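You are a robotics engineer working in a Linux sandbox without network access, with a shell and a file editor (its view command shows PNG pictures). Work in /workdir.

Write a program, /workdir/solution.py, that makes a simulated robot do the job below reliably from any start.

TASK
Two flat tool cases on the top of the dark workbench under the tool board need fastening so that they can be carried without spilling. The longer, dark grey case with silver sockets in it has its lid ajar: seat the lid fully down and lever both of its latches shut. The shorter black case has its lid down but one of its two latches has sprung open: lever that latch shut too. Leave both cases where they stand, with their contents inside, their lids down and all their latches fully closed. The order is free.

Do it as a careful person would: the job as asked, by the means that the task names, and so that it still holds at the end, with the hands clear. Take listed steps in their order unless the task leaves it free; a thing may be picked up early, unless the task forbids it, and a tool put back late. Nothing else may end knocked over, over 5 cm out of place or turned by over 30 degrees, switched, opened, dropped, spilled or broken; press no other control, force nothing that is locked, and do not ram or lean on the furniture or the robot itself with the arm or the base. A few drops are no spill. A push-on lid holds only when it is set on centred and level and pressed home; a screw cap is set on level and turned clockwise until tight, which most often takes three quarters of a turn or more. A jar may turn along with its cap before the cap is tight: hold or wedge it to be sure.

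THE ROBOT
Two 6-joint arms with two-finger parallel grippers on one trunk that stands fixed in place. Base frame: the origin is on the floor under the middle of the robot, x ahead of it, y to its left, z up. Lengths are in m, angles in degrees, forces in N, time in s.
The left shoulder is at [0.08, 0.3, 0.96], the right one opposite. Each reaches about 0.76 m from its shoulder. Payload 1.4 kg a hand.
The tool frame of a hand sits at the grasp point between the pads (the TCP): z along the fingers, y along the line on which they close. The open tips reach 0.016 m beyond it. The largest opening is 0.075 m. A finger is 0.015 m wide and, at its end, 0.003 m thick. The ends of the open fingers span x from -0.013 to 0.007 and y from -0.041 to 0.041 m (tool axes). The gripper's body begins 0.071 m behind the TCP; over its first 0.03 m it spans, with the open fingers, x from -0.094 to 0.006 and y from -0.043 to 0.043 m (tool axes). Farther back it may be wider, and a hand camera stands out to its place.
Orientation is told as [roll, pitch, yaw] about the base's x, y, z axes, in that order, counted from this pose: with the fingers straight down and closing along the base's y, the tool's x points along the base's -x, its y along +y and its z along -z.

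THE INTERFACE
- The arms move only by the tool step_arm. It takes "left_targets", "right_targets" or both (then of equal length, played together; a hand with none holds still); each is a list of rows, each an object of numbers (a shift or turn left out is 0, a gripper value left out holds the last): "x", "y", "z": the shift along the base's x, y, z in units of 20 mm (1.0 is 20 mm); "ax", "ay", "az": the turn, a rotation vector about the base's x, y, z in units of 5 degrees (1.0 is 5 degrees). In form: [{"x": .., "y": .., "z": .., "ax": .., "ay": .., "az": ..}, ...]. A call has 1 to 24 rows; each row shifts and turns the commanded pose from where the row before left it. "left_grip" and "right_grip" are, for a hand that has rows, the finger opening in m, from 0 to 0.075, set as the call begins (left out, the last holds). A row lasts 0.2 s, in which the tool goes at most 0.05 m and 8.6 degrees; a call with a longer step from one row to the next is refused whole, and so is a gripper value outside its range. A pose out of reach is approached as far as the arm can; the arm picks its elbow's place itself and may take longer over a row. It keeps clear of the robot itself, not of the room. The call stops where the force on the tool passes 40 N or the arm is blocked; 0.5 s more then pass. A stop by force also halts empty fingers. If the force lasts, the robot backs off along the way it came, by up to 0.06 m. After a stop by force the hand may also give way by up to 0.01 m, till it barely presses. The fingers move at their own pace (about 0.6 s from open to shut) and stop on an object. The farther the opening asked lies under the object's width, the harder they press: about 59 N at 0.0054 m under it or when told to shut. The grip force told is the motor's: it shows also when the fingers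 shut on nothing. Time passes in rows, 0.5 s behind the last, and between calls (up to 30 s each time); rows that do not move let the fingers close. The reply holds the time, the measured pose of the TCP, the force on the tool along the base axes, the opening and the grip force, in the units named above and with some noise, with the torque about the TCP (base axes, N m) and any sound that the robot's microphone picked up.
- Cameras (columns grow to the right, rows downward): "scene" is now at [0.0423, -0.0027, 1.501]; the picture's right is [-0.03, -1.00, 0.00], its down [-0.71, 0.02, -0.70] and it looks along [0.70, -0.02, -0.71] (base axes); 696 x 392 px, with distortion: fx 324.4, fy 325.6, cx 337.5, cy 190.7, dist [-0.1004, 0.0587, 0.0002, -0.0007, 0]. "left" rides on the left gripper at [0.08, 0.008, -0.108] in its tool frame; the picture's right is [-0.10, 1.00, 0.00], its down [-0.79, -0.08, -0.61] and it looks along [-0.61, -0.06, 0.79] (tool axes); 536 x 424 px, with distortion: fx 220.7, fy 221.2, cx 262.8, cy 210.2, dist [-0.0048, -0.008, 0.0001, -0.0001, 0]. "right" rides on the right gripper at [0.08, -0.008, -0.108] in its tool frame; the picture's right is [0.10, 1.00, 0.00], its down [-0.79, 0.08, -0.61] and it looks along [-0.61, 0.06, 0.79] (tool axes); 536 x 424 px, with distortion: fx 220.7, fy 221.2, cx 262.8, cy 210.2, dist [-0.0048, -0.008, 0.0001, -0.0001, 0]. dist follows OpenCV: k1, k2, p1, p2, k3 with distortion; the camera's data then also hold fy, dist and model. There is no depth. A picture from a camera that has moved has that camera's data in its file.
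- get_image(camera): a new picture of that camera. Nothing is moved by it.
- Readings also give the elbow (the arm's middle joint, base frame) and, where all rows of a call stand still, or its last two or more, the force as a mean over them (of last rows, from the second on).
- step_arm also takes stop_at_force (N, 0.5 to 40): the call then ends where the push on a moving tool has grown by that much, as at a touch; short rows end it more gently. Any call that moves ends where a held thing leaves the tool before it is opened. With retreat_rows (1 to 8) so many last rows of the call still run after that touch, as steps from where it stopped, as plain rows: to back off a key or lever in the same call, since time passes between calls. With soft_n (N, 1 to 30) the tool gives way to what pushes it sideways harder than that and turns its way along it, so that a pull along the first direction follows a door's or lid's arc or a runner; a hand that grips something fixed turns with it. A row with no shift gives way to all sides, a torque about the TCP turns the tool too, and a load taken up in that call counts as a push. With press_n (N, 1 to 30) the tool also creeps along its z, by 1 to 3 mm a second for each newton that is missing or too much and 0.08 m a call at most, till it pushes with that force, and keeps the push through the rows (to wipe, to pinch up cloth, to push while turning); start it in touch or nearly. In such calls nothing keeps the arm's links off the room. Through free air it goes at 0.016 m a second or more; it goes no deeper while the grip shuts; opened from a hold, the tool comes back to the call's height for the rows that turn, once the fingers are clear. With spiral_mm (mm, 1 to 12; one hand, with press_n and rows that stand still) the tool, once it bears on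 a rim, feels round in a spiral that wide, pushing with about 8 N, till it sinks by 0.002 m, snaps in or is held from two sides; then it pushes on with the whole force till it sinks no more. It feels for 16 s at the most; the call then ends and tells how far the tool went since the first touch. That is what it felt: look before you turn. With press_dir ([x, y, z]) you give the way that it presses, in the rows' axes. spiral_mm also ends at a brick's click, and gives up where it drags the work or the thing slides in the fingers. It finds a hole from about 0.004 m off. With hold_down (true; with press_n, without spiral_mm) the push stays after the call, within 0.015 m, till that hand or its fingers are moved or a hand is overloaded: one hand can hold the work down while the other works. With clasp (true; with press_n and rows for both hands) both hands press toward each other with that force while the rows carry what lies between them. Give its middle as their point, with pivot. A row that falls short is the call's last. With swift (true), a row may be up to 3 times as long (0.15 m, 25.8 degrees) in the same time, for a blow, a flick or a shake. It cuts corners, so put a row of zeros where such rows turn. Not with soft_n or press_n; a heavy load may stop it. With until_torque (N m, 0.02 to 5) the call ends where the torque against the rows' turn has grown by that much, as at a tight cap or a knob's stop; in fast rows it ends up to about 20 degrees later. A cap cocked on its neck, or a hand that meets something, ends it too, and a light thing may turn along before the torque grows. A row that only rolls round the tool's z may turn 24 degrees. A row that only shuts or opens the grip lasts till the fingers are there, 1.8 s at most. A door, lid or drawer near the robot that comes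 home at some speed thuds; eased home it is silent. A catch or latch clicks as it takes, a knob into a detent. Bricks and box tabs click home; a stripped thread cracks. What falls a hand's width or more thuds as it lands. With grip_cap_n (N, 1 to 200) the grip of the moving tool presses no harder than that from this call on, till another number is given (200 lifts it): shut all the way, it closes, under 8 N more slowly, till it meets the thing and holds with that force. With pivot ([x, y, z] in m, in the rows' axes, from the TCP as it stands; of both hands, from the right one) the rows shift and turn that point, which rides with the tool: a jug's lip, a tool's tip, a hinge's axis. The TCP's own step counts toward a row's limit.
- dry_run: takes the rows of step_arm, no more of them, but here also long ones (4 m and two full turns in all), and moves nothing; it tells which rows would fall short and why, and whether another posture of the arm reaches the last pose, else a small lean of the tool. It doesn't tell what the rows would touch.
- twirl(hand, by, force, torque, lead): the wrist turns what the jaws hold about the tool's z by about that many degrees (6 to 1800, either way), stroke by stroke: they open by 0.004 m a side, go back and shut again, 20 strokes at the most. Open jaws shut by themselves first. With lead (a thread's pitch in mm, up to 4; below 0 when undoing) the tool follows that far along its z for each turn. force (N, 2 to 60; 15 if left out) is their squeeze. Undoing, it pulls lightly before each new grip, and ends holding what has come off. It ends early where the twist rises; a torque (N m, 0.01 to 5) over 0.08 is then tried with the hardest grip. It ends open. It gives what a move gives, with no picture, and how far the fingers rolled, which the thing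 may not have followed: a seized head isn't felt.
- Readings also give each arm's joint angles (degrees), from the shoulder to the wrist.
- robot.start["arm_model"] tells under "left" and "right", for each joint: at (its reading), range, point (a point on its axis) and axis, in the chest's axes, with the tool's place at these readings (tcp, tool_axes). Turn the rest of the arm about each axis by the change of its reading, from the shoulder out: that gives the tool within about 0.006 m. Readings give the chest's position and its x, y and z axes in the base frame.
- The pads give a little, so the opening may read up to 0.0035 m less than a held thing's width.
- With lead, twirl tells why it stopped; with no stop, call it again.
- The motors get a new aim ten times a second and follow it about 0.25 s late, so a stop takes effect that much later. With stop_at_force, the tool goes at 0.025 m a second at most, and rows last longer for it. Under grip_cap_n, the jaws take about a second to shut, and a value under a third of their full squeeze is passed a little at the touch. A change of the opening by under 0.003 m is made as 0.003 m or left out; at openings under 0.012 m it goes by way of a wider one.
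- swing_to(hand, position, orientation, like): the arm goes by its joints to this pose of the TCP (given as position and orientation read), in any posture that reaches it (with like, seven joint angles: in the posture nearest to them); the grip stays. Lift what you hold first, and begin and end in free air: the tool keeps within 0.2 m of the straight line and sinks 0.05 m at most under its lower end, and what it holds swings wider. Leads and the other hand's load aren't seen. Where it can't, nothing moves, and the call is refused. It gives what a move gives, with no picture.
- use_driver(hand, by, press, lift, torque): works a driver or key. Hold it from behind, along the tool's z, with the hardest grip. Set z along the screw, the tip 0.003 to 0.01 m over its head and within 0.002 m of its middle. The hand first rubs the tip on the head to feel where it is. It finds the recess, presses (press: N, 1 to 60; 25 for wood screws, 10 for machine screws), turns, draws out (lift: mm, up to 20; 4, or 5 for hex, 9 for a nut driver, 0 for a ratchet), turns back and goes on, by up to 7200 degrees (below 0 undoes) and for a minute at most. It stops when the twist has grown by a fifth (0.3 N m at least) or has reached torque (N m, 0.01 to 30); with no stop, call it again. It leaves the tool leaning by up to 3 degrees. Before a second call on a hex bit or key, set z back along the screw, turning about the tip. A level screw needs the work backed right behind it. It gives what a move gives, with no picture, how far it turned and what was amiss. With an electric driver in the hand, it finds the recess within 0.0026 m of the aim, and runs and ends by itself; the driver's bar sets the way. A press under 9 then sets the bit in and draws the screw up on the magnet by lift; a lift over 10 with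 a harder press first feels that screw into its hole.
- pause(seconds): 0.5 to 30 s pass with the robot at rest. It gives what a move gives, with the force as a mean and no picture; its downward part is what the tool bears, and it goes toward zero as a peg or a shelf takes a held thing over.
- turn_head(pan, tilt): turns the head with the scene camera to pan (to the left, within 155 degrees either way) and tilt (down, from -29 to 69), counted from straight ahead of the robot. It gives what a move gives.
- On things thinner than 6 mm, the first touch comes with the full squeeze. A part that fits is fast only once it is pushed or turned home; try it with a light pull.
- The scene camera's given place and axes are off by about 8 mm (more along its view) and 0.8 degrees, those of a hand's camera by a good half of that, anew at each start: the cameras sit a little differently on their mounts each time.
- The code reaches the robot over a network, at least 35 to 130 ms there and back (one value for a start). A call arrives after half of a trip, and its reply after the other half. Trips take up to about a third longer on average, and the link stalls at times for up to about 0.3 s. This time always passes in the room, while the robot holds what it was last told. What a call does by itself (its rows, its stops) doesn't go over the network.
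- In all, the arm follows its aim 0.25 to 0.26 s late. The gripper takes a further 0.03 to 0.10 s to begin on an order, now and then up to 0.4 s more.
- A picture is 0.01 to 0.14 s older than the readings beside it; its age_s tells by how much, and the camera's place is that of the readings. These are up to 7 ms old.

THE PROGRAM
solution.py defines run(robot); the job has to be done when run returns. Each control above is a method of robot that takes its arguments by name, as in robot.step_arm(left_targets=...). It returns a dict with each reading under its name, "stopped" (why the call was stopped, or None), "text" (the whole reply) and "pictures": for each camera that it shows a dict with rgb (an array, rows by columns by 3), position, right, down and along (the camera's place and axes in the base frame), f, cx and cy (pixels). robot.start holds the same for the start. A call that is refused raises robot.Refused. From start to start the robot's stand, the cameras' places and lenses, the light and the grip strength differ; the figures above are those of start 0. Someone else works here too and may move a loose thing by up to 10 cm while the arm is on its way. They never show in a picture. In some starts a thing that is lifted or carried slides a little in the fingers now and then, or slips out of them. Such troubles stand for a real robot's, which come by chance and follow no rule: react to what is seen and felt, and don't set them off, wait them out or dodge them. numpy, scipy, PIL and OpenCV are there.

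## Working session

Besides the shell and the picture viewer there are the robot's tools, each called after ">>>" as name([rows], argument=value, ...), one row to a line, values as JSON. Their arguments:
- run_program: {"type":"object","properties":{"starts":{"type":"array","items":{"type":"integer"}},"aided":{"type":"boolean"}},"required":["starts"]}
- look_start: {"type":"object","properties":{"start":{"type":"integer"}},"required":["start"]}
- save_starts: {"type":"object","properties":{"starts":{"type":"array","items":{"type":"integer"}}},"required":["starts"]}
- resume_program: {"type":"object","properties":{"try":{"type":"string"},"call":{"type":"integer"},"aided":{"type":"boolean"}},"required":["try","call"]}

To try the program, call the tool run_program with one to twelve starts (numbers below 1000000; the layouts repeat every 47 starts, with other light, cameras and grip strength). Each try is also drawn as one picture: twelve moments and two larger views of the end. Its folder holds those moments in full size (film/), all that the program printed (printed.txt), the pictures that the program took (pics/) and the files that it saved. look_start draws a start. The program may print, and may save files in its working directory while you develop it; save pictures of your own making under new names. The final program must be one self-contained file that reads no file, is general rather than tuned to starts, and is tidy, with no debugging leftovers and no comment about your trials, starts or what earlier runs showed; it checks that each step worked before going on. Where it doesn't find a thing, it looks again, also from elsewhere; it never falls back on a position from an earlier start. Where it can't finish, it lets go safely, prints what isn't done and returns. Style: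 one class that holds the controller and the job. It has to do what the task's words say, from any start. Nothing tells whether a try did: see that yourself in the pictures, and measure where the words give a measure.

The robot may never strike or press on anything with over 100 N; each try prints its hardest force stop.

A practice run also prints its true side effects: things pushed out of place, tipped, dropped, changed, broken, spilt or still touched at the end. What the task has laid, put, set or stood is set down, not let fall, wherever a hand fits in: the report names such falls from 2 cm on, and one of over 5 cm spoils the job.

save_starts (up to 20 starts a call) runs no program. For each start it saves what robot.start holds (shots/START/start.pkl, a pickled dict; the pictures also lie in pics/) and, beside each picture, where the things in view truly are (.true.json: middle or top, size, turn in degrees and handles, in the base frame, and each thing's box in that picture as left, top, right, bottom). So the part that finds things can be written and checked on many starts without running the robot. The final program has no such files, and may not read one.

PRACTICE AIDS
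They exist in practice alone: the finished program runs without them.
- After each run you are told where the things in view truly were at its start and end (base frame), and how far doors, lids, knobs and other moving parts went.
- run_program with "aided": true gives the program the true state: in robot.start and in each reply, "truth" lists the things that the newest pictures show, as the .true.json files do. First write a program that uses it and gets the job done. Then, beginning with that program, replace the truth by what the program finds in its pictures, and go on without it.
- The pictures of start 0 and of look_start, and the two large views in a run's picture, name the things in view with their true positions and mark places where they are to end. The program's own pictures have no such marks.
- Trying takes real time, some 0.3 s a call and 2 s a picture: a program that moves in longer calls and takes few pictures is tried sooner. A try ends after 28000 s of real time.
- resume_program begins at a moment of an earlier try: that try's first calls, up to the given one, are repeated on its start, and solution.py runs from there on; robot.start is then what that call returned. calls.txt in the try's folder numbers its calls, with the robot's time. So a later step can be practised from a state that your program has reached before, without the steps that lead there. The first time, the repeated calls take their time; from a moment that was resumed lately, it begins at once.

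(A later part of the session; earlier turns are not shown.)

>>> run_program(starts=[18,25,26,28,29,30,31,32], aided=true)

```text
start 18: the program ran to its end; ended at 256 s after 156 calls; force stops 0; side effects: none; picture: runs/041_start18/film.png
truly, at the start (base frame, m): bit case left latch middle [0.614, -0.13, 1.087], turned to 80.0 degrees (shut 0.0, open 80.0); socket set case lid middle [0.696, 0.05, 1.136], turned to 29.7 degrees (shut 0.0, open 105.0); socket set case left latch middle [0.62, 0.146, 1.087], turned to 80.0 degrees (shut 0.0, open 80.0); socket set case right latch middle [0.62, -0.046, 1.087], turned to 80.0 degrees (shut 0.0, open 80.0); bit case right latch middle [0.626, -0.27, 1.105], turned to 0.0 degrees (shut 0.0, open 80.0); bit case middle [0.672, -0.2, 1.091], turned -90.0 degrees; quarter-inch socket middle [0.664, 0.155, 1.092], turned -90.0 degrees; bit case lid middle [0.673, -0.2, 1.116], turned to -0.0 degrees (shut 0.0, open 105.0); quarter-inch socket middle [0.664, 0.125, 1.092], turned -90.0 degrees; quarter-inch socket middle [0.664, 0.095, 1.092], turned -90.0 degrees; quarter-inch socket middle [0.664, 0.065, 1.092], turned -90.0 degrees; glove tub middle [0.75, 0.207, 0.665], turned -90.0 degrees; quarter-inch socket middle [0.664, 0.035, 1.092], turned -90.0 degrees; socket set case middle [0.682, 0.05, 1.089], turned -90.0 degrees; patch kit case right latch middle [0.768, 0.415, 1.1], turned to 0.0 degrees (shut 0.0, open 80.0); quarter-inch socket middle [0.664, 0.005, 1.092], turned -90.0 degrees
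truly, at the end (base frame, m): bit case left latch middle [0.636, -0.124, 1.105], turned to 0.0 degrees (shut 0.0, open 80.0); socket set case lid middle [0.697, 0.05, 1.115], turned to -0.0 degrees (shut 0.0, open 105.0); socket set case left latch middle [0.645, 0.146, 1.106], turned to 0.0 degrees (shut 0.0, open 80.0); socket set case right latch middle [0.645, -0.046, 1.106], turned to 0.0 degrees (shut 0.0, open 80.0); bit case right latch middle [0.625, -0.264, 1.105], turned to 0.0 degrees (shut 0.0, open 80.0); bit case middle [0.676, -0.198, 1.091], turned -94.0 degrees; bit case lid middle [0.677, -0.198, 1.116], turned to -0.0 degrees (shut 0.0, open 105.0); patch kit case right latch middle [0.768, 0.415, 1.1], turned to 0.0 degrees (shut 0.0, open 80.0); patch kit case left latch middle [0.758, 0.489, 1.1], turned to 0.0 degrees (shut 0.0, open 80.0); socket set case middle [0.694, 0.05, 1.089], turned -90.0 degrees; saddle bag middle [0.73, 0.579, 1.095], turned -80.0 degrees; patch kit case middle [0.802, 0.457, 1.087], turned -82.0 degrees; patch kit case lid middle [0.804, 0.458, 1.107], turned to -0.0 degrees (shut 0.0, open 105.0); bench mat middle [0.81, -0.443, 1.076], turned -89.0 degrees
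truly, parts that move: bit case left latch turns from 0 (shut) to 80 (open) degrees: 80 at the start, -0 to 80 on the way, 0 at the end; socket set case lid turns from 0 (shut) to 105 (open) degrees: 29.7 at the start, -0 to 29.7 on the way, -0 at the end; socket set case left latch turns from 0 (shut) to 80 (open) degrees: 80 at the start, 0 to 80 on the way, 0 at the end; socket set case right latch turns from 0 (shut) to 80 (open) degrees: 80 at the start, -0 to 80 on the way, 0 at the end; bit case right latch turns from 0 (shut) to 80 (open) degrees: 0 at the start, 0 to 0 on the way, 0 at the end; bit case lid turns from 0 (shut) to 105 (open) degrees: -0 at the start, -0 to -0 on the way, -0 at the end; patch kit case right latch turns from 0 (shut) to 80 (open) degrees: 0 at the start, 0 to 0 on the way, 0 at the end; patch kit case left latch turns from 0 (shut) to 80 (open) degrees: 0 at the start, 0 to 0 on the way, 0 at the end

start 25: the program ran to its end; ended at 248 s after 154 calls; force stops 0; side effects: none; picture: runs/041_start25/film.png
truly, at the start (base frame, m): bit case left latch middle [0.614, -0.08, 1.087], turned to 80.0 degrees (shut 0.0, open 80.0); socket set case lid middle [0.696, 0.1, 1.136], turned to 29.7 degrees (shut 0.0, open 105.0); socket set case left latch middle [0.62, 0.196, 1.087], turned to 80.0 degrees (shut 0.0, open 80.0); socket set case right latch middle [0.62, 0.004, 1.087], turned to 80.0 degrees (shut 0.0, open 80.0); bit case right latch middle [0.626, -0.22, 1.105], turned to 0.0 degrees (shut 0.0, open 80.0); quarter-inch socket middle [0.664, 0.205, 1.092], turned -90.0 degrees; quarter-inch socket middle [0.664, 0.175, 1.092], turned -90.0 degrees; quarter-inch socket middle [0.664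, 0.145, 1.092], turned -90.0 degrees; bit case middle [0.672, -0.15, 1.091], turned -90.0 degrees; quarter-inch socket middle [0.664, 0.115, 1.092], turned -90.0 degrees; bit case lid middle [0.673, -0.15, 1.116], turned to -0.0 degrees (shut 0.0, open 105.0); quarter-inch socket middle [0.664, 0.085, 1.092], turned -90.0 degrees; socket set case middle [0.682, 0.1, 1.089], turned -90.0 degrees; glove tub middle [0.75, 0.257, 0.665], turned -90.0 degrees; quarter-inch socket middle [0.664, 0.055, 1.092], turned -90.0 degrees
truly, at the end (base frame, m): bit case left latch middle [0.638, -0.073, 1.105], turned to 0.0 degrees (shut 0.0, open 80.0); socket set case lid middle [0.695, 0.101, 1.115], turned to -0.0 degrees (shut 0.0, open 105.0); socket set case left latch middle [0.643, 0.197, 1.106], turned to 0.0 degrees (shut 0.0, open 80.0); socket set case right latch middle [0.643, 0.005, 1.106], turned to 0.0 degrees (shut 0.0, open 80.0); bit case right latch middle [0.628, -0.214, 1.105], turned to 0.0 degrees (shut 0.0, open 80.0); bit case middle [0.678, -0.147, 1.091], turned -94.0 degrees; bit case lid middle [0.679, -0.147, 1.116], turned to -0.0 degrees (shut 0.0, open 105.0); socket set case middle [0.692, 0.101, 1.089], turned -90.0 degrees; patch kit case right latch middle [0.768, 0.465, 1.1], turned to 0.0 degrees (shut 0.0, open 80.0); patch kit case left latch middle [0.758, 0.539, 1.1], turned to 0.0 degrees (shut 0.0, open 80.0); bench mat middle [0.81, -0.393, 1.076], turned -89.0 degrees
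truly, parts that move: bit case left latch turns from 0 (shut) to 80 (open) degrees: 80 at the start, -0 to 80 on the way, 0 at the end; socket set case lid turns from 0 (shut) to 105 (open) degrees: 29.7 at the start, -0 to 29.7 on the way, -0 at the end; socket set case left latch turns from 0 (shut) to 80 (open) degrees: 80 at the start, -0 to 80 on the way, 0 at the end; socket set case right latch turns from 0 (shut) to 80 (open) degrees: 80 at the start, 0 to 80 on the way, 0 at the end; bit case right latch turns from 0 (shut) to 80 (open) degrees: 0 at the start, 0 to 0 on the way, 0 at the end; bit case lid turns from 0 (shut) to 105 (open) degrees: -0 at the start, -0 to -0 on the way, -0 at the end; patch kit case right latch turns from 0 (shut) to 80 (open) degrees: 0 at the start, 0 to 0 on the way, 0 at the end; patch kit case left latch turns from 0 (shut) to 80 (open) degrees: 0 at the start, 0 to 0 on the way, 0 at the end

start 26: the program ran to its end; ended at 279 s after 167 calls; force stops 0; side effects: none; picture: runs/041_start26/film.png
truly, at the start (base frame, m): bit case left latch middle [0.664, -0.13, 1.087], turned to 80.0 degrees (shut 0.0, open 80.0); socket set case lid middle [0.746, 0.05, 1.136], turned to 29.7 degrees (shut 0.0, open 105.0); socket set case left latch middle [0.67, 0.146, 1.087], turned to 80.0 degrees (shut 0.0, open 80.0); socket set case right latch middle [0.67, -0.046, 1.087], turned to 80.0 degrees (shut 0.0, open 80.0); bit case right latch middle [0.676, -0.27, 1.105], turned to 0.0 degrees (shut 0.0, open 80.0); bit case middle [0.722, -0.2, 1.091], turned -90.0 degrees; quarter-inch socket middle [0.714, 0.155, 1.092], turned -90.0 degrees; bit case lid middle [0.723, -0.2, 1.116],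 turned to -0.0 degrees (shut 0.0, open 105.0); quarter-inch socket middle [0.714, 0.125, 1.092], turned -90.0 degrees; quarter-inch socket middle [0.714, 0.095, 1.092], turned -90.0 degrees; quarter-inch socket middle [0.714, 0.065, 1.092], turned -90.0 degrees
truly, at the end (base frame, m): bit case left latch middle [0.692, -0.119, 1.105], turned to 0.0 degrees (shut 0.0, open 80.0); socket set case lid middle [0.745, 0.052, 1.115], turned to -0.0 degrees (shut 0.0, open 105.0); socket set case left latch middle [0.691, 0.147, 1.106], turned to 0.0 degrees (shut 0.0, open 80.0); socket set case right latch middle [0.695, -0.046, 1.106], turned to 0.0 degrees (shut 0.0, open 80.0); bit case right latch middle [0.67, -0.258, 1.105], turned to 0.0 degrees (shut 0.0, open 80.0); bit case middle [0.726, -0.195, 1.091], turned -99.0 degrees; bit case lid middle [0.727, -0.195, 1.116], turned to -0.0 degrees (shut 0.0, open 105.0); patch kit case right latch middle [0.818, 0.415, 1.1], turned to 0.0 degrees (shut 0.0, open 80.0)
truly, parts that move: bit case left latch turns from 0 (shut) to 80 (open) degrees: 80 at the start, 0 to 80 on the way, 0 at the end; socket set case lid turns from 0 (shut) to 105 (open) degrees: 29.7 at the start, -0 to 29.7 on the way, -0 at the end; socket set case left latch turns from 0 (shut) to 80 (open) degrees: 80 at the start, 0 to 80 on the way, 0 at the end; socket set case right latch turns from 0 (shut) to 80 (open) degrees: 80 at the start, 0 to 80 on the way, 0 at the end; bit case right latch turns from 0 (shut) to 80 (open) degrees: 0 at the start, 0 to 0 on the way, 0 at the end; bit case lid turns from 0 (shut) to 105 (open) degrees: -0 at the start, -0 to -0 on the way, -0 at the end; patch kit case right latch turns from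 0 (shut) to 80 (open) degrees: 0 at the start, 0 to 0 on the way, 0 at the end; patch kit case lid turns from 0 (shut) to 105 (open) degrees: -0 at the start, -0 to -0 on the way, -0 at the end

start 28: the program ran to its end; ended at 263 s after 166 calls; force stops 0; side effects: none; picture: runs/041_start28/film.png
truly, at the start (base frame, m): bit case left latch middle [0.614, -0.18, 1.087], turned to 80.0 degrees (shut 0.0, open 80.0); socket set case lid middle [0.696, 0.0, 1.136], turned to 29.7 degrees (shut 0.0, open 105.0); socket set case left latch middle [0.62, 0.096, 1.087], turned to 80.0 degrees (shut 0.0, open 80.0); socket set case right latch middle [0.62, -0.096, 1.087], turned to 80.0 degrees (shut 0.0, open 80.0); bit case right latch middle [0.626, -0.32, 1.105], turned to 0.0 degrees (shut 0.0, open 80.0); bit case middle [0.672, -0.25, 1.091], turned -90.0 degrees; bit case lid middle [0.673, -0.25, 1.116], turned to -0.0 degrees (shut 0.0, open 105.0); quarter-inch socket middle [0.664, 0.105, 1.092], turned -90.0 degrees; quarter-inch socket middle [0.664, 0.075, 1.092], turned -90.0 degrees; quarter-inch socket middle [0.664, 0.045, 1.092], turned -90.0 degrees; quarter-inch socket middle [0.664, -0.045, 1.092], turned -90.0 degrees; patch kit case right latch middle [0.768, 0.365, 1.1], turned to 0.0 degrees (shut 0.0, open 80.0); boxed brake pads middle [0.735, 0.487, 0.681], turned -91.0 degrees; glove tub middle [0.75, 0.157, 0.665], turned -90.0 degrees; quarter-inch socket middle [0.664, 0.015, 1.092], turned -90.0 degrees; quarter-inch socket middle [0.664, -0.015, 1.092], turned -90.0 degrees
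truly, at the end (base frame, m): bit case left latch middle [0.638, -0.176, 1.105], turned to 0.0 degrees (shut 0.0, open 80.0); socket set case lid middle [0.694, 0.0, 1.115], turned to -0.0 degrees (shut 0.0, open 105.0); socket set case left latch middle [0.642, 0.096, 1.106], turned to 0.0 degrees (shut 0.0, open 80.0); socket set case right latch middle [0.643, -0.096, 1.106], turned to 0.0 degrees (shut 0.0, open 80.0); bit case right latch middle [0.63, -0.316, 1.105], turned to 0.0 degrees (shut 0.0, open 80.0); bit case middle [0.679, -0.249, 1.091], turned -93.0 degrees; bit case lid middle [0.681, -0.249, 1.116], turned to -0.0 degrees (shut 0.0, open 105.0); quarter-inch socket middle [0.673, 0.105, 1.092], turned -90.0 degrees; patch kit case right latch middle [0.768, 0.365, 1.1], turned to 0.0 degrees (shut 0.0, open 80.0); patch kit case left latch middle [0.758, 0.439, 1.1], turned to 0.0 degrees (shut 0.0, open 80.0); saddle bag middle [0.73, 0.529, 1.095], turned -80.0 degrees; patch kit case middle [0.802, 0.407, 1.087], turned -82.0 degrees; patch kit case lid middle [0.804, 0.408, 1.107], turned to -0.0 degrees (shut 0.0, open 105.0)
truly, parts that move: bit case left latch turns from 0 (shut) to 80 (open) degrees: 80 at the start, -0 to 80 on the way, 0 at the end; socket set case lid turns from 0 (shut) to 105 (open) degrees: 29.7 at the start, -0 to 29.7 on the way, -0 at the end; socket set case left latch turns from 0 (shut) to 80 (open) degrees: 80 at the start, 0 to 80 on the way, 0 at the end; socket set case right latch turns from 0 (shut) to 80 (open) degrees: 80 at the start, 0 to 80 on the way, 0 at the end; bit case right latch turns from 0 (shut) to 80 (open) degrees: 0 at the start, 0 to 0 on the way, 0 at the end; bit case lid turns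 from 0 (shut) to 105 (open) degrees: -0 at the start, -0 to -0 on the way, -0 at the end; patch kit case right latch turns from 0 (shut) to 80 (open) degrees: 0 at the start, 0 to 0 on the way, 0 at the end; patch kit case left latch turns from 0 (shut) to 80 (open) degrees: 0 at the start, 0 to 0 on the way, 0 at the end

start 29: the program ran to its end; ended at 251 s after 154 calls; force stops 0; side effects: none; picture: runs/041_start29/film.png
truly, at the start (base frame, m): bit case left latch middle [0.614, -0.08, 1.087], turned to 80.0 degrees (shut 0.0, open 80.0); socket set case lid middle [0.696, 0.1, 1.136], turned to 29.7 degrees (shut 0.0, open 105.0); socket set case left latch middle [0.62, 0.196, 1.087], turned to 80.0 degrees (shut 0.0, open 80.0); socket set case right latch middle [0.62, 0.004, 1.087], turned to 80.0 degrees (shut 0.0, open 80.0); bit case right latch middle [0.626, -0.22, 1.105], turned to 0.0 degrees (shut 0.0, open 80.0); quarter-inch socket middle [0.664, 0.205, 1.092], turned -90.0 degrees; quarter-inch socket middle [0.664, 0.175, 1.092], turned -90.0 degrees; quarter-inch socket middle [0.664, 0.145, 1.092], turned -90.0 degrees; bit case middle [0.672, -0.15, 1.091], turned -90.0 degrees; quarter-inch socket middle [0.664, 0.115, 1.092], turned -90.0 degrees; bit case lid middle [0.673, -0.15, 1.116], turned to -0.0 degrees (shut 0.0, open 105.0); quarter-inch socket middle [0.664, 0.085, 1.092], turned -90.0 degrees; socket set case middle [0.682, 0.1, 1.089], turned -90.0 degrees; glove tub middle [0.75, 0.257, 0.665], turned -90.0 degrees; quarter-inch socket middle [0.664, 0.055, 1.092], turned -90.0 degrees
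truly, at the end (base frame, m): bit case left latch middle [0.634, -0.077, 1.105], turned to 0.0 degrees (shut 0.0, open 80.0); socket set case lid middle [0.695, 0.101, 1.115], turned to -0.0 degrees (shut 0.0, open 105.0); socket set case left latch middle [0.643, 0.197, 1.106], turned to 0.0 degrees (shut 0.0, open 80.0); socket set case right latch middle [0.643, 0.004, 1.106], turned to 0.0 degrees (shut 0.0, open 80.0); bit case right latch middle [0.63, -0.217, 1.105], turned to 0.0 degrees (shut 0.0, open 80.0); bit case middle [0.677, -0.148, 1.091], turned -91.0 degrees; bit case lid middle [0.679, -0.148, 1.116], turned to -0.0 degrees (shut 0.0, open 105.0); socket set case middle [0.692, 0.101, 1.089], turned -90.0 degrees; patch kit case right latch middle [0.768, 0.465, 1.1], turned to 0.0 degrees (shut 0.0, open 80.0); patch kit case left latch middle [0.758, 0.539, 1.1], turned to 0.0 degrees (shut 0.0, open 80.0); bench mat middle [0.81, -0.393, 1.076], turned -89.0 degrees
truly, parts that move: bit case left latch turns from 0 (shut) to 80 (open) degrees: 80 at the start, -0 to 80 on the way, 0 at the end; socket set case lid turns from 0 (shut) to 105 (open) degrees: 29.7 at the start, -0 to 29.7 on the way, -0 at the end; socket set case left latch turns from 0 (shut) to 80 (open) degrees: 80 at the start, -0 to 80 on the way, 0 at the end; socket set case right latch turns from 0 (shut) to 80 (open) degrees: 80 at the start, 0 to 80 on the way, 0 at the end; bit case right latch turns from 0 (shut) to 80 (open) degrees: 0 at the start, 0 to 0 on the way, 0 at the end; bit case lid turns from 0 (shut) to 105 (open) degrees: -0 at the start, -0 to -0 on the way, -0 at the end; patch kit case right latch turns from 0 (shut) to 80 (open) degrees: 0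 at the start, 0 to 0 on the way, 0 at the end; patch kit case left latch turns from 0 (shut) to 80 (open) degrees: 0 at the start, 0 to 0 on the way, 0 at the end

start 30: the program ran to its end; ended at 254 s after 160 calls; force stops 0; side effects: none; picture: runs/041_start30/film.png
truly, at the start (base frame, m): bit case left latch middle [0.664, -0.13, 1.087], turned to 80.0 degrees (shut 0.0, open 80.0); socket set case lid middle [0.746, 0.05, 1.136], turned to 29.7 degrees (shut 0.0, open 105.0); socket set case left latch middle [0.67, 0.146, 1.087], turned to 80.0 degrees (shut 0.0, open 80.0); socket set case right latch middle [0.67, -0.046, 1.087], turned to 80.0 degrees (shut 0.0, open 80.0); bit case right latch middle [0.676, -0.27, 1.105], turned to 0.0 degrees (shut 0.0, open 80.0); bit case middle [0.722, -0.2, 1.091], turned -90.0 degrees; quarter-inch socket middle [0.714, 0.155, 1.092], turned -90.0 degrees; bit case lid middle [0.723, -0.2, 1.116], turned to -0.0 degrees (shut 0.0, open 105.0); quarter-inch socket middle [0.714, 0.125, 1.092], turned -90.0 degrees; quarter-inch socket middle [0.714, 0.095, 1.092], turned -90.0 degrees; quarter-inch socket middle [0.714, 0.065, 1.092], turned -90.0 degrees
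truly, at the end (base frame, m): bit case left latch middle [0.682, -0.126, 1.105], turned to 0.0 degrees (shut 0.0, open 80.0); socket set case lid middle [0.745, 0.05, 1.115], turned to -0.0 degrees (shut 0.0, open 105.0); socket set case left latch middle [0.694, 0.147, 1.106], turned to 0.0 degrees (shut 0.0, open 80.0); socket set case right latch middle [0.692, -0.046, 1.106], turned to 0.0 degrees (shut 0.0, open 80.0); bit case right latch middle [0.676, -0.267, 1.105], turned to 0.0 degrees (shut 0.0, open 80.0); bit case middle [0.724, -0.198, 1.091], turned -92.0 degrees; bit case lid middle [0.726, -0.198, 1.116], turned to -0.0 degrees (shut 0.0, open 105.0)
truly, parts that move: bit case left latch turns from 0 (shut) to 80 (open) degrees: 80 at the start, 0 to 80 on the way, 0 at the end; socket set case lid turns from 0 (shut) to 105 (open) degrees: 29.7 at the start, -0 to 29.7 on the way, -0 at the end; socket set case left latch turns from 0 (shut) to 80 (open) degrees: 80 at the start, -0 to 80 on the way, 0 at the end; socket set case right latch turns from 0 (shut) to 80 (open) degrees: 80 at the start, 0 to 80 on the way, 0 at the end; bit case right latch turns from 0 (shut) to 80 (open) degrees: 0 at the start, 0 to 0 on the way, 0 at the end; bit case lid turns from 0 (shut) to 105 (open) degrees: -0 at the start, -0 to -0 on the way, -0 at the end; patch kit case right latch turns from 0 (shut) to 80 (open) degrees: 0 at the start, 0 to 0 on the way, 0 at the end; patch kit case lid turns from 0 (shut) to 105 (open) degrees: -0 at the start, -0 to -0 on the way, -0 at the end

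start 31: the program ran to its end; ended at 373 s after 233 calls; force stops 0; side effects: none; picture: runs/041_start31/film.png
truly, at the start (base frame, m): bit case left latch middle [0.614, -0.13, 1.087], turned to 80.0 degrees (shut 0.0, open 80.0); socket set case lid middle [0.696, 0.05, 1.136], turned to 29.7 degrees (shut 0.0, open 105.0); socket set case left latch middle [0.62, 0.146, 1.087], turned to 80.0 degrees (shut 0.0, open 80.0); socket set case right latch middle [0.62, -0.046, 1.087], turned to 80.0 degrees (shut 0.0, open 80.0); bit case right latch middle [0.626, -0.27, 1.105], turned to 0.0 degrees (shut 0.0, open 80.0); bit case middle [0.672, -0.2, 1.091], turned -90.0 degrees; quarter-inch socket middle [0.664, 0.155, 1.092], turned -90.0 degrees; bit case lid middle [0.673, -0.2, 1.116], turned to -0.0 degrees (shut 0.0, open 105.0); quarter-inch socket middle [0.664, 0.125, 1.092], turned -90.0 degrees; quarter-inch socket middle [0.664, 0.095, 1.092], turned -90.0 degrees; quarter-inch socket middle [0.664, 0.065, 1.092], turned -90.0 degrees; glove tub middle [0.75, 0.207, 0.665], turned -90.0 degrees; quarter-inch socket middle [0.664, 0.035, 1.092], turned -90.0 degrees; socket set case middle [0.682, 0.05, 1.089], turned -90.0 degrees; patch kit case right latch middle [0.768, 0.415, 1.1], turned to 0.0 degrees (shut 0.0, open 80.0); quarter-inch socket middle [0.664, 0.005, 1.092], turned -90.0 degrees
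truly, at the end (base frame, m): bit case left latch middle [0.646, -0.122, 1.105], turned to 0.0 degrees (shut 0.0, open 80.0); socket set case lid middle [0.702, 0.051, 1.115], turned to -0.0 degrees (shut 0.0, open 105.0); socket set case left latch middle [0.651, 0.148, 1.106], turned to 0.0 degrees (shut 0.0, open 80.0); socket set case right latch middle [0.649, -0.045, 1.106], turned to 0.0 degrees (shut 0.0, open 80.0); bit case right latch middle [0.63, -0.262, 1.105], turned to 0.0 degrees (shut 0.0, open 80.0); bit case middle [0.683, -0.197, 1.091], turned -97.0 degrees; bit case lid middle [0.684, -0.197, 1.117], turned to -0.0 degrees (shut 0.0, open 105.0); patch kit case right latch middle [0.768, 0.415, 1.1], turned to 0.0 degrees (shut 0.0, open 80.0); patch kit case left latch middle [0.758, 0.489, 1.1], turned to 0.0 degrees (shut 0.0, open 80.0); socket set case middle [0.7, 0.051, 1.089], turned -91.0 degrees; saddle bag middle [0.73, 0.579, 1.095], turned -80.0 degrees; bench mat middle [0.81, -0.443, 1.076], turned -89.0 degrees; patch kit case middle [0.802, 0.457, 1.087], turned -82.0 degrees; patch kit case lid middle [0.804, 0.458, 1.107], turned to -0.0 degrees (shut 0.0, open 105.0)
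truly, parts that move: bit case left latch turns from 0 (shut) to 80 (open) degrees: 80 at the start, -0 to 80 on the way, 0 at the end; socket set case lid turns from 0 (shut) to 105 (open) degrees: 29.7 at the start, -0 to 29.7 on the way, -0 at the end; socket set case left latch turns from 0 (shut) to 80 (open) degrees: 80 at the start, -0 to 80 on the way, 0 at the end; socket set case right latch turns from 0 (shut) to 80 (open) degrees: 80 at the start, 0 to 80 on the way, 0 at the end; bit case right latch turns from 0 (shut) to 80 (open) degrees: 0 at the start, 0 to 0 on the way, 0 at the end; bit case lid turns from 0 (shut) to 105 (open) degrees: -0 at the start, -0 to -0 on the way, -0 at the end; patch kit case right latch turns from 0 (shut) to 80 (open) degrees: 0 at the start, 0 to 0 on the way, 0 at the end; patch kit case left latch turns from 0 (shut) to 80 (open) degrees: 0 at the start, 0 to 0 on the way, 0 at the end
socket case: the right hand does not see it clearly

start 32: the program ran to its end; ended at 247 s after 153 calls; force stops 0; side effects: none; picture: runs/041_start32/film.png
truly, at the start (base frame, m): bit case left latch middle [0.614, -0.18, 1.087], turned to 80.0 degrees (shut 0.0, open 80.0); socket set case lid middle [0.696, 0.0, 1.136], turned to 29.7 degrees (shut 0.0, open 105.0); socket set case left latch middle [0.62, 0.096, 1.087], turned to 80.0 degrees (shut 0.0, open 80.0); socket set case right latch middle [0.62, -0.096, 1.087], turned to 80.0 degrees (shut 0.0, open 80.0); bit case right latch middle [0.626, -0.32, 1.105], turned to 0.0 degrees (shut 0.0, open 80.0); bit case middle [0.672, -0.25, 1.091], turned -90.0 degrees; bit case lid middle [0.673, -0.25, 1.116], turned to -0.0 degrees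 (shut 0.0, open 105.0); quarter-inch socket middle [0.664, 0.105, 1.092], turned -90.0 degrees; quarter-inch socket middle [0.664, 0.075, 1.092], turned -90.0 degrees; quarter-inch socket middle [0.664, 0.045, 1.092], turned -90.0 degrees; quarter-inch socket middle [0.664, -0.045, 1.092], turned -90.0 degrees; patch kit case right latch middle [0.768, 0.365, 1.1], turned to 0.0 degrees (shut 0.0, open 80.0); glove tub middle [0.75, 0.157, 0.665], turned -90.0 degrees; quarter-inch socket middle [0.664, 0.015, 1.092], turned -90.0 degrees; patch kit case left latch middle [0.758, 0.439, 1.1], turned to 0.0 degrees (shut 0.0, open 80.0); quarter-inch socket middle [0.664, -0.015, 1.092], turned -90.0 degrees
truly, at the end (base frame, m): bit case left latch middle [0.635, -0.176, 1.105], turned to 0.0 degrees (shut 0.0, open 80.0); socket set case lid middle [0.69, -0.001, 1.115], turned to -0.0 degrees (shut 0.0, open 105.0); socket set case left latch middle [0.638, 0.096, 1.106], turned to 0.0 degrees (shut 0.0, open 80.0); socket set case right latch middle [0.637, -0.097, 1.106], turned to 0.0 degrees (shut 0.0, open 80.0); bit case right latch middle [0.628, -0.317, 1.105], turned to 0.0 degrees (shut 0.0, open 80.0); bit case middle [0.677, -0.249, 1.091], turned -93.0 degrees; bit case lid middle [0.678, -0.249, 1.116], turned to -0.0 degrees (shut 0.0, open 105.0); patch kit case right latch middle [0.768, 0.365, 1.1], turned to 0.0 degrees (shut 0.0, open 80.0); patch kit case left latch middle [0.758, 0.439, 1.1], turned to 0.0 degrees (shut 0.0, open 80.0); saddle bag middle [0.73, 0.529, 1.095], turned -80.0 degrees; patch kit case middle [0.802, 0.407, 1.087], turned -82.0 degrees; patch kit case lid middle [0.804, 0.408, 1.107], turned to -0.0 degrees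 (shut 0.0, open 105.0)
truly, parts that move: bit case left latch turns from 0 (shut) to 80 (open) degrees: 80 at the start, -0 to 80 on the way, 0 at the end; socket set case lid turns from 0 (shut) to 105 (open) degrees: 29.7 at the start, -0 to 29.7 on the way, -0 at the end; socket set case left latch turns from 0 (shut) to 80 (open) degrees: 80 at the start, -0 to 80 on the way, 0 at the end; socket set case right latch turns from 0 (shut) to 80 (open) degrees: 80 at the start, -0 to 80 on the way, 0 at the end; bit case right latch turns from 0 (shut) to 80 (open) degrees: 0 at the start, 0 to 0 on the way, 0 at the end; bit case lid turns from 0 (shut) to 105 (open) degrees: -0 at the start, -0 to -0 on the way, -0 at the end; patch kit case right latch turns from 0 (shut) to 80 (open) degrees: 0 at the start, 0 to 0 on the way, 0 at the end; patch kit case left latch turns from 0 (shut) to 80 (open) degrees: 0 at the start, 0 to 0 on the way, 0 at the end
```

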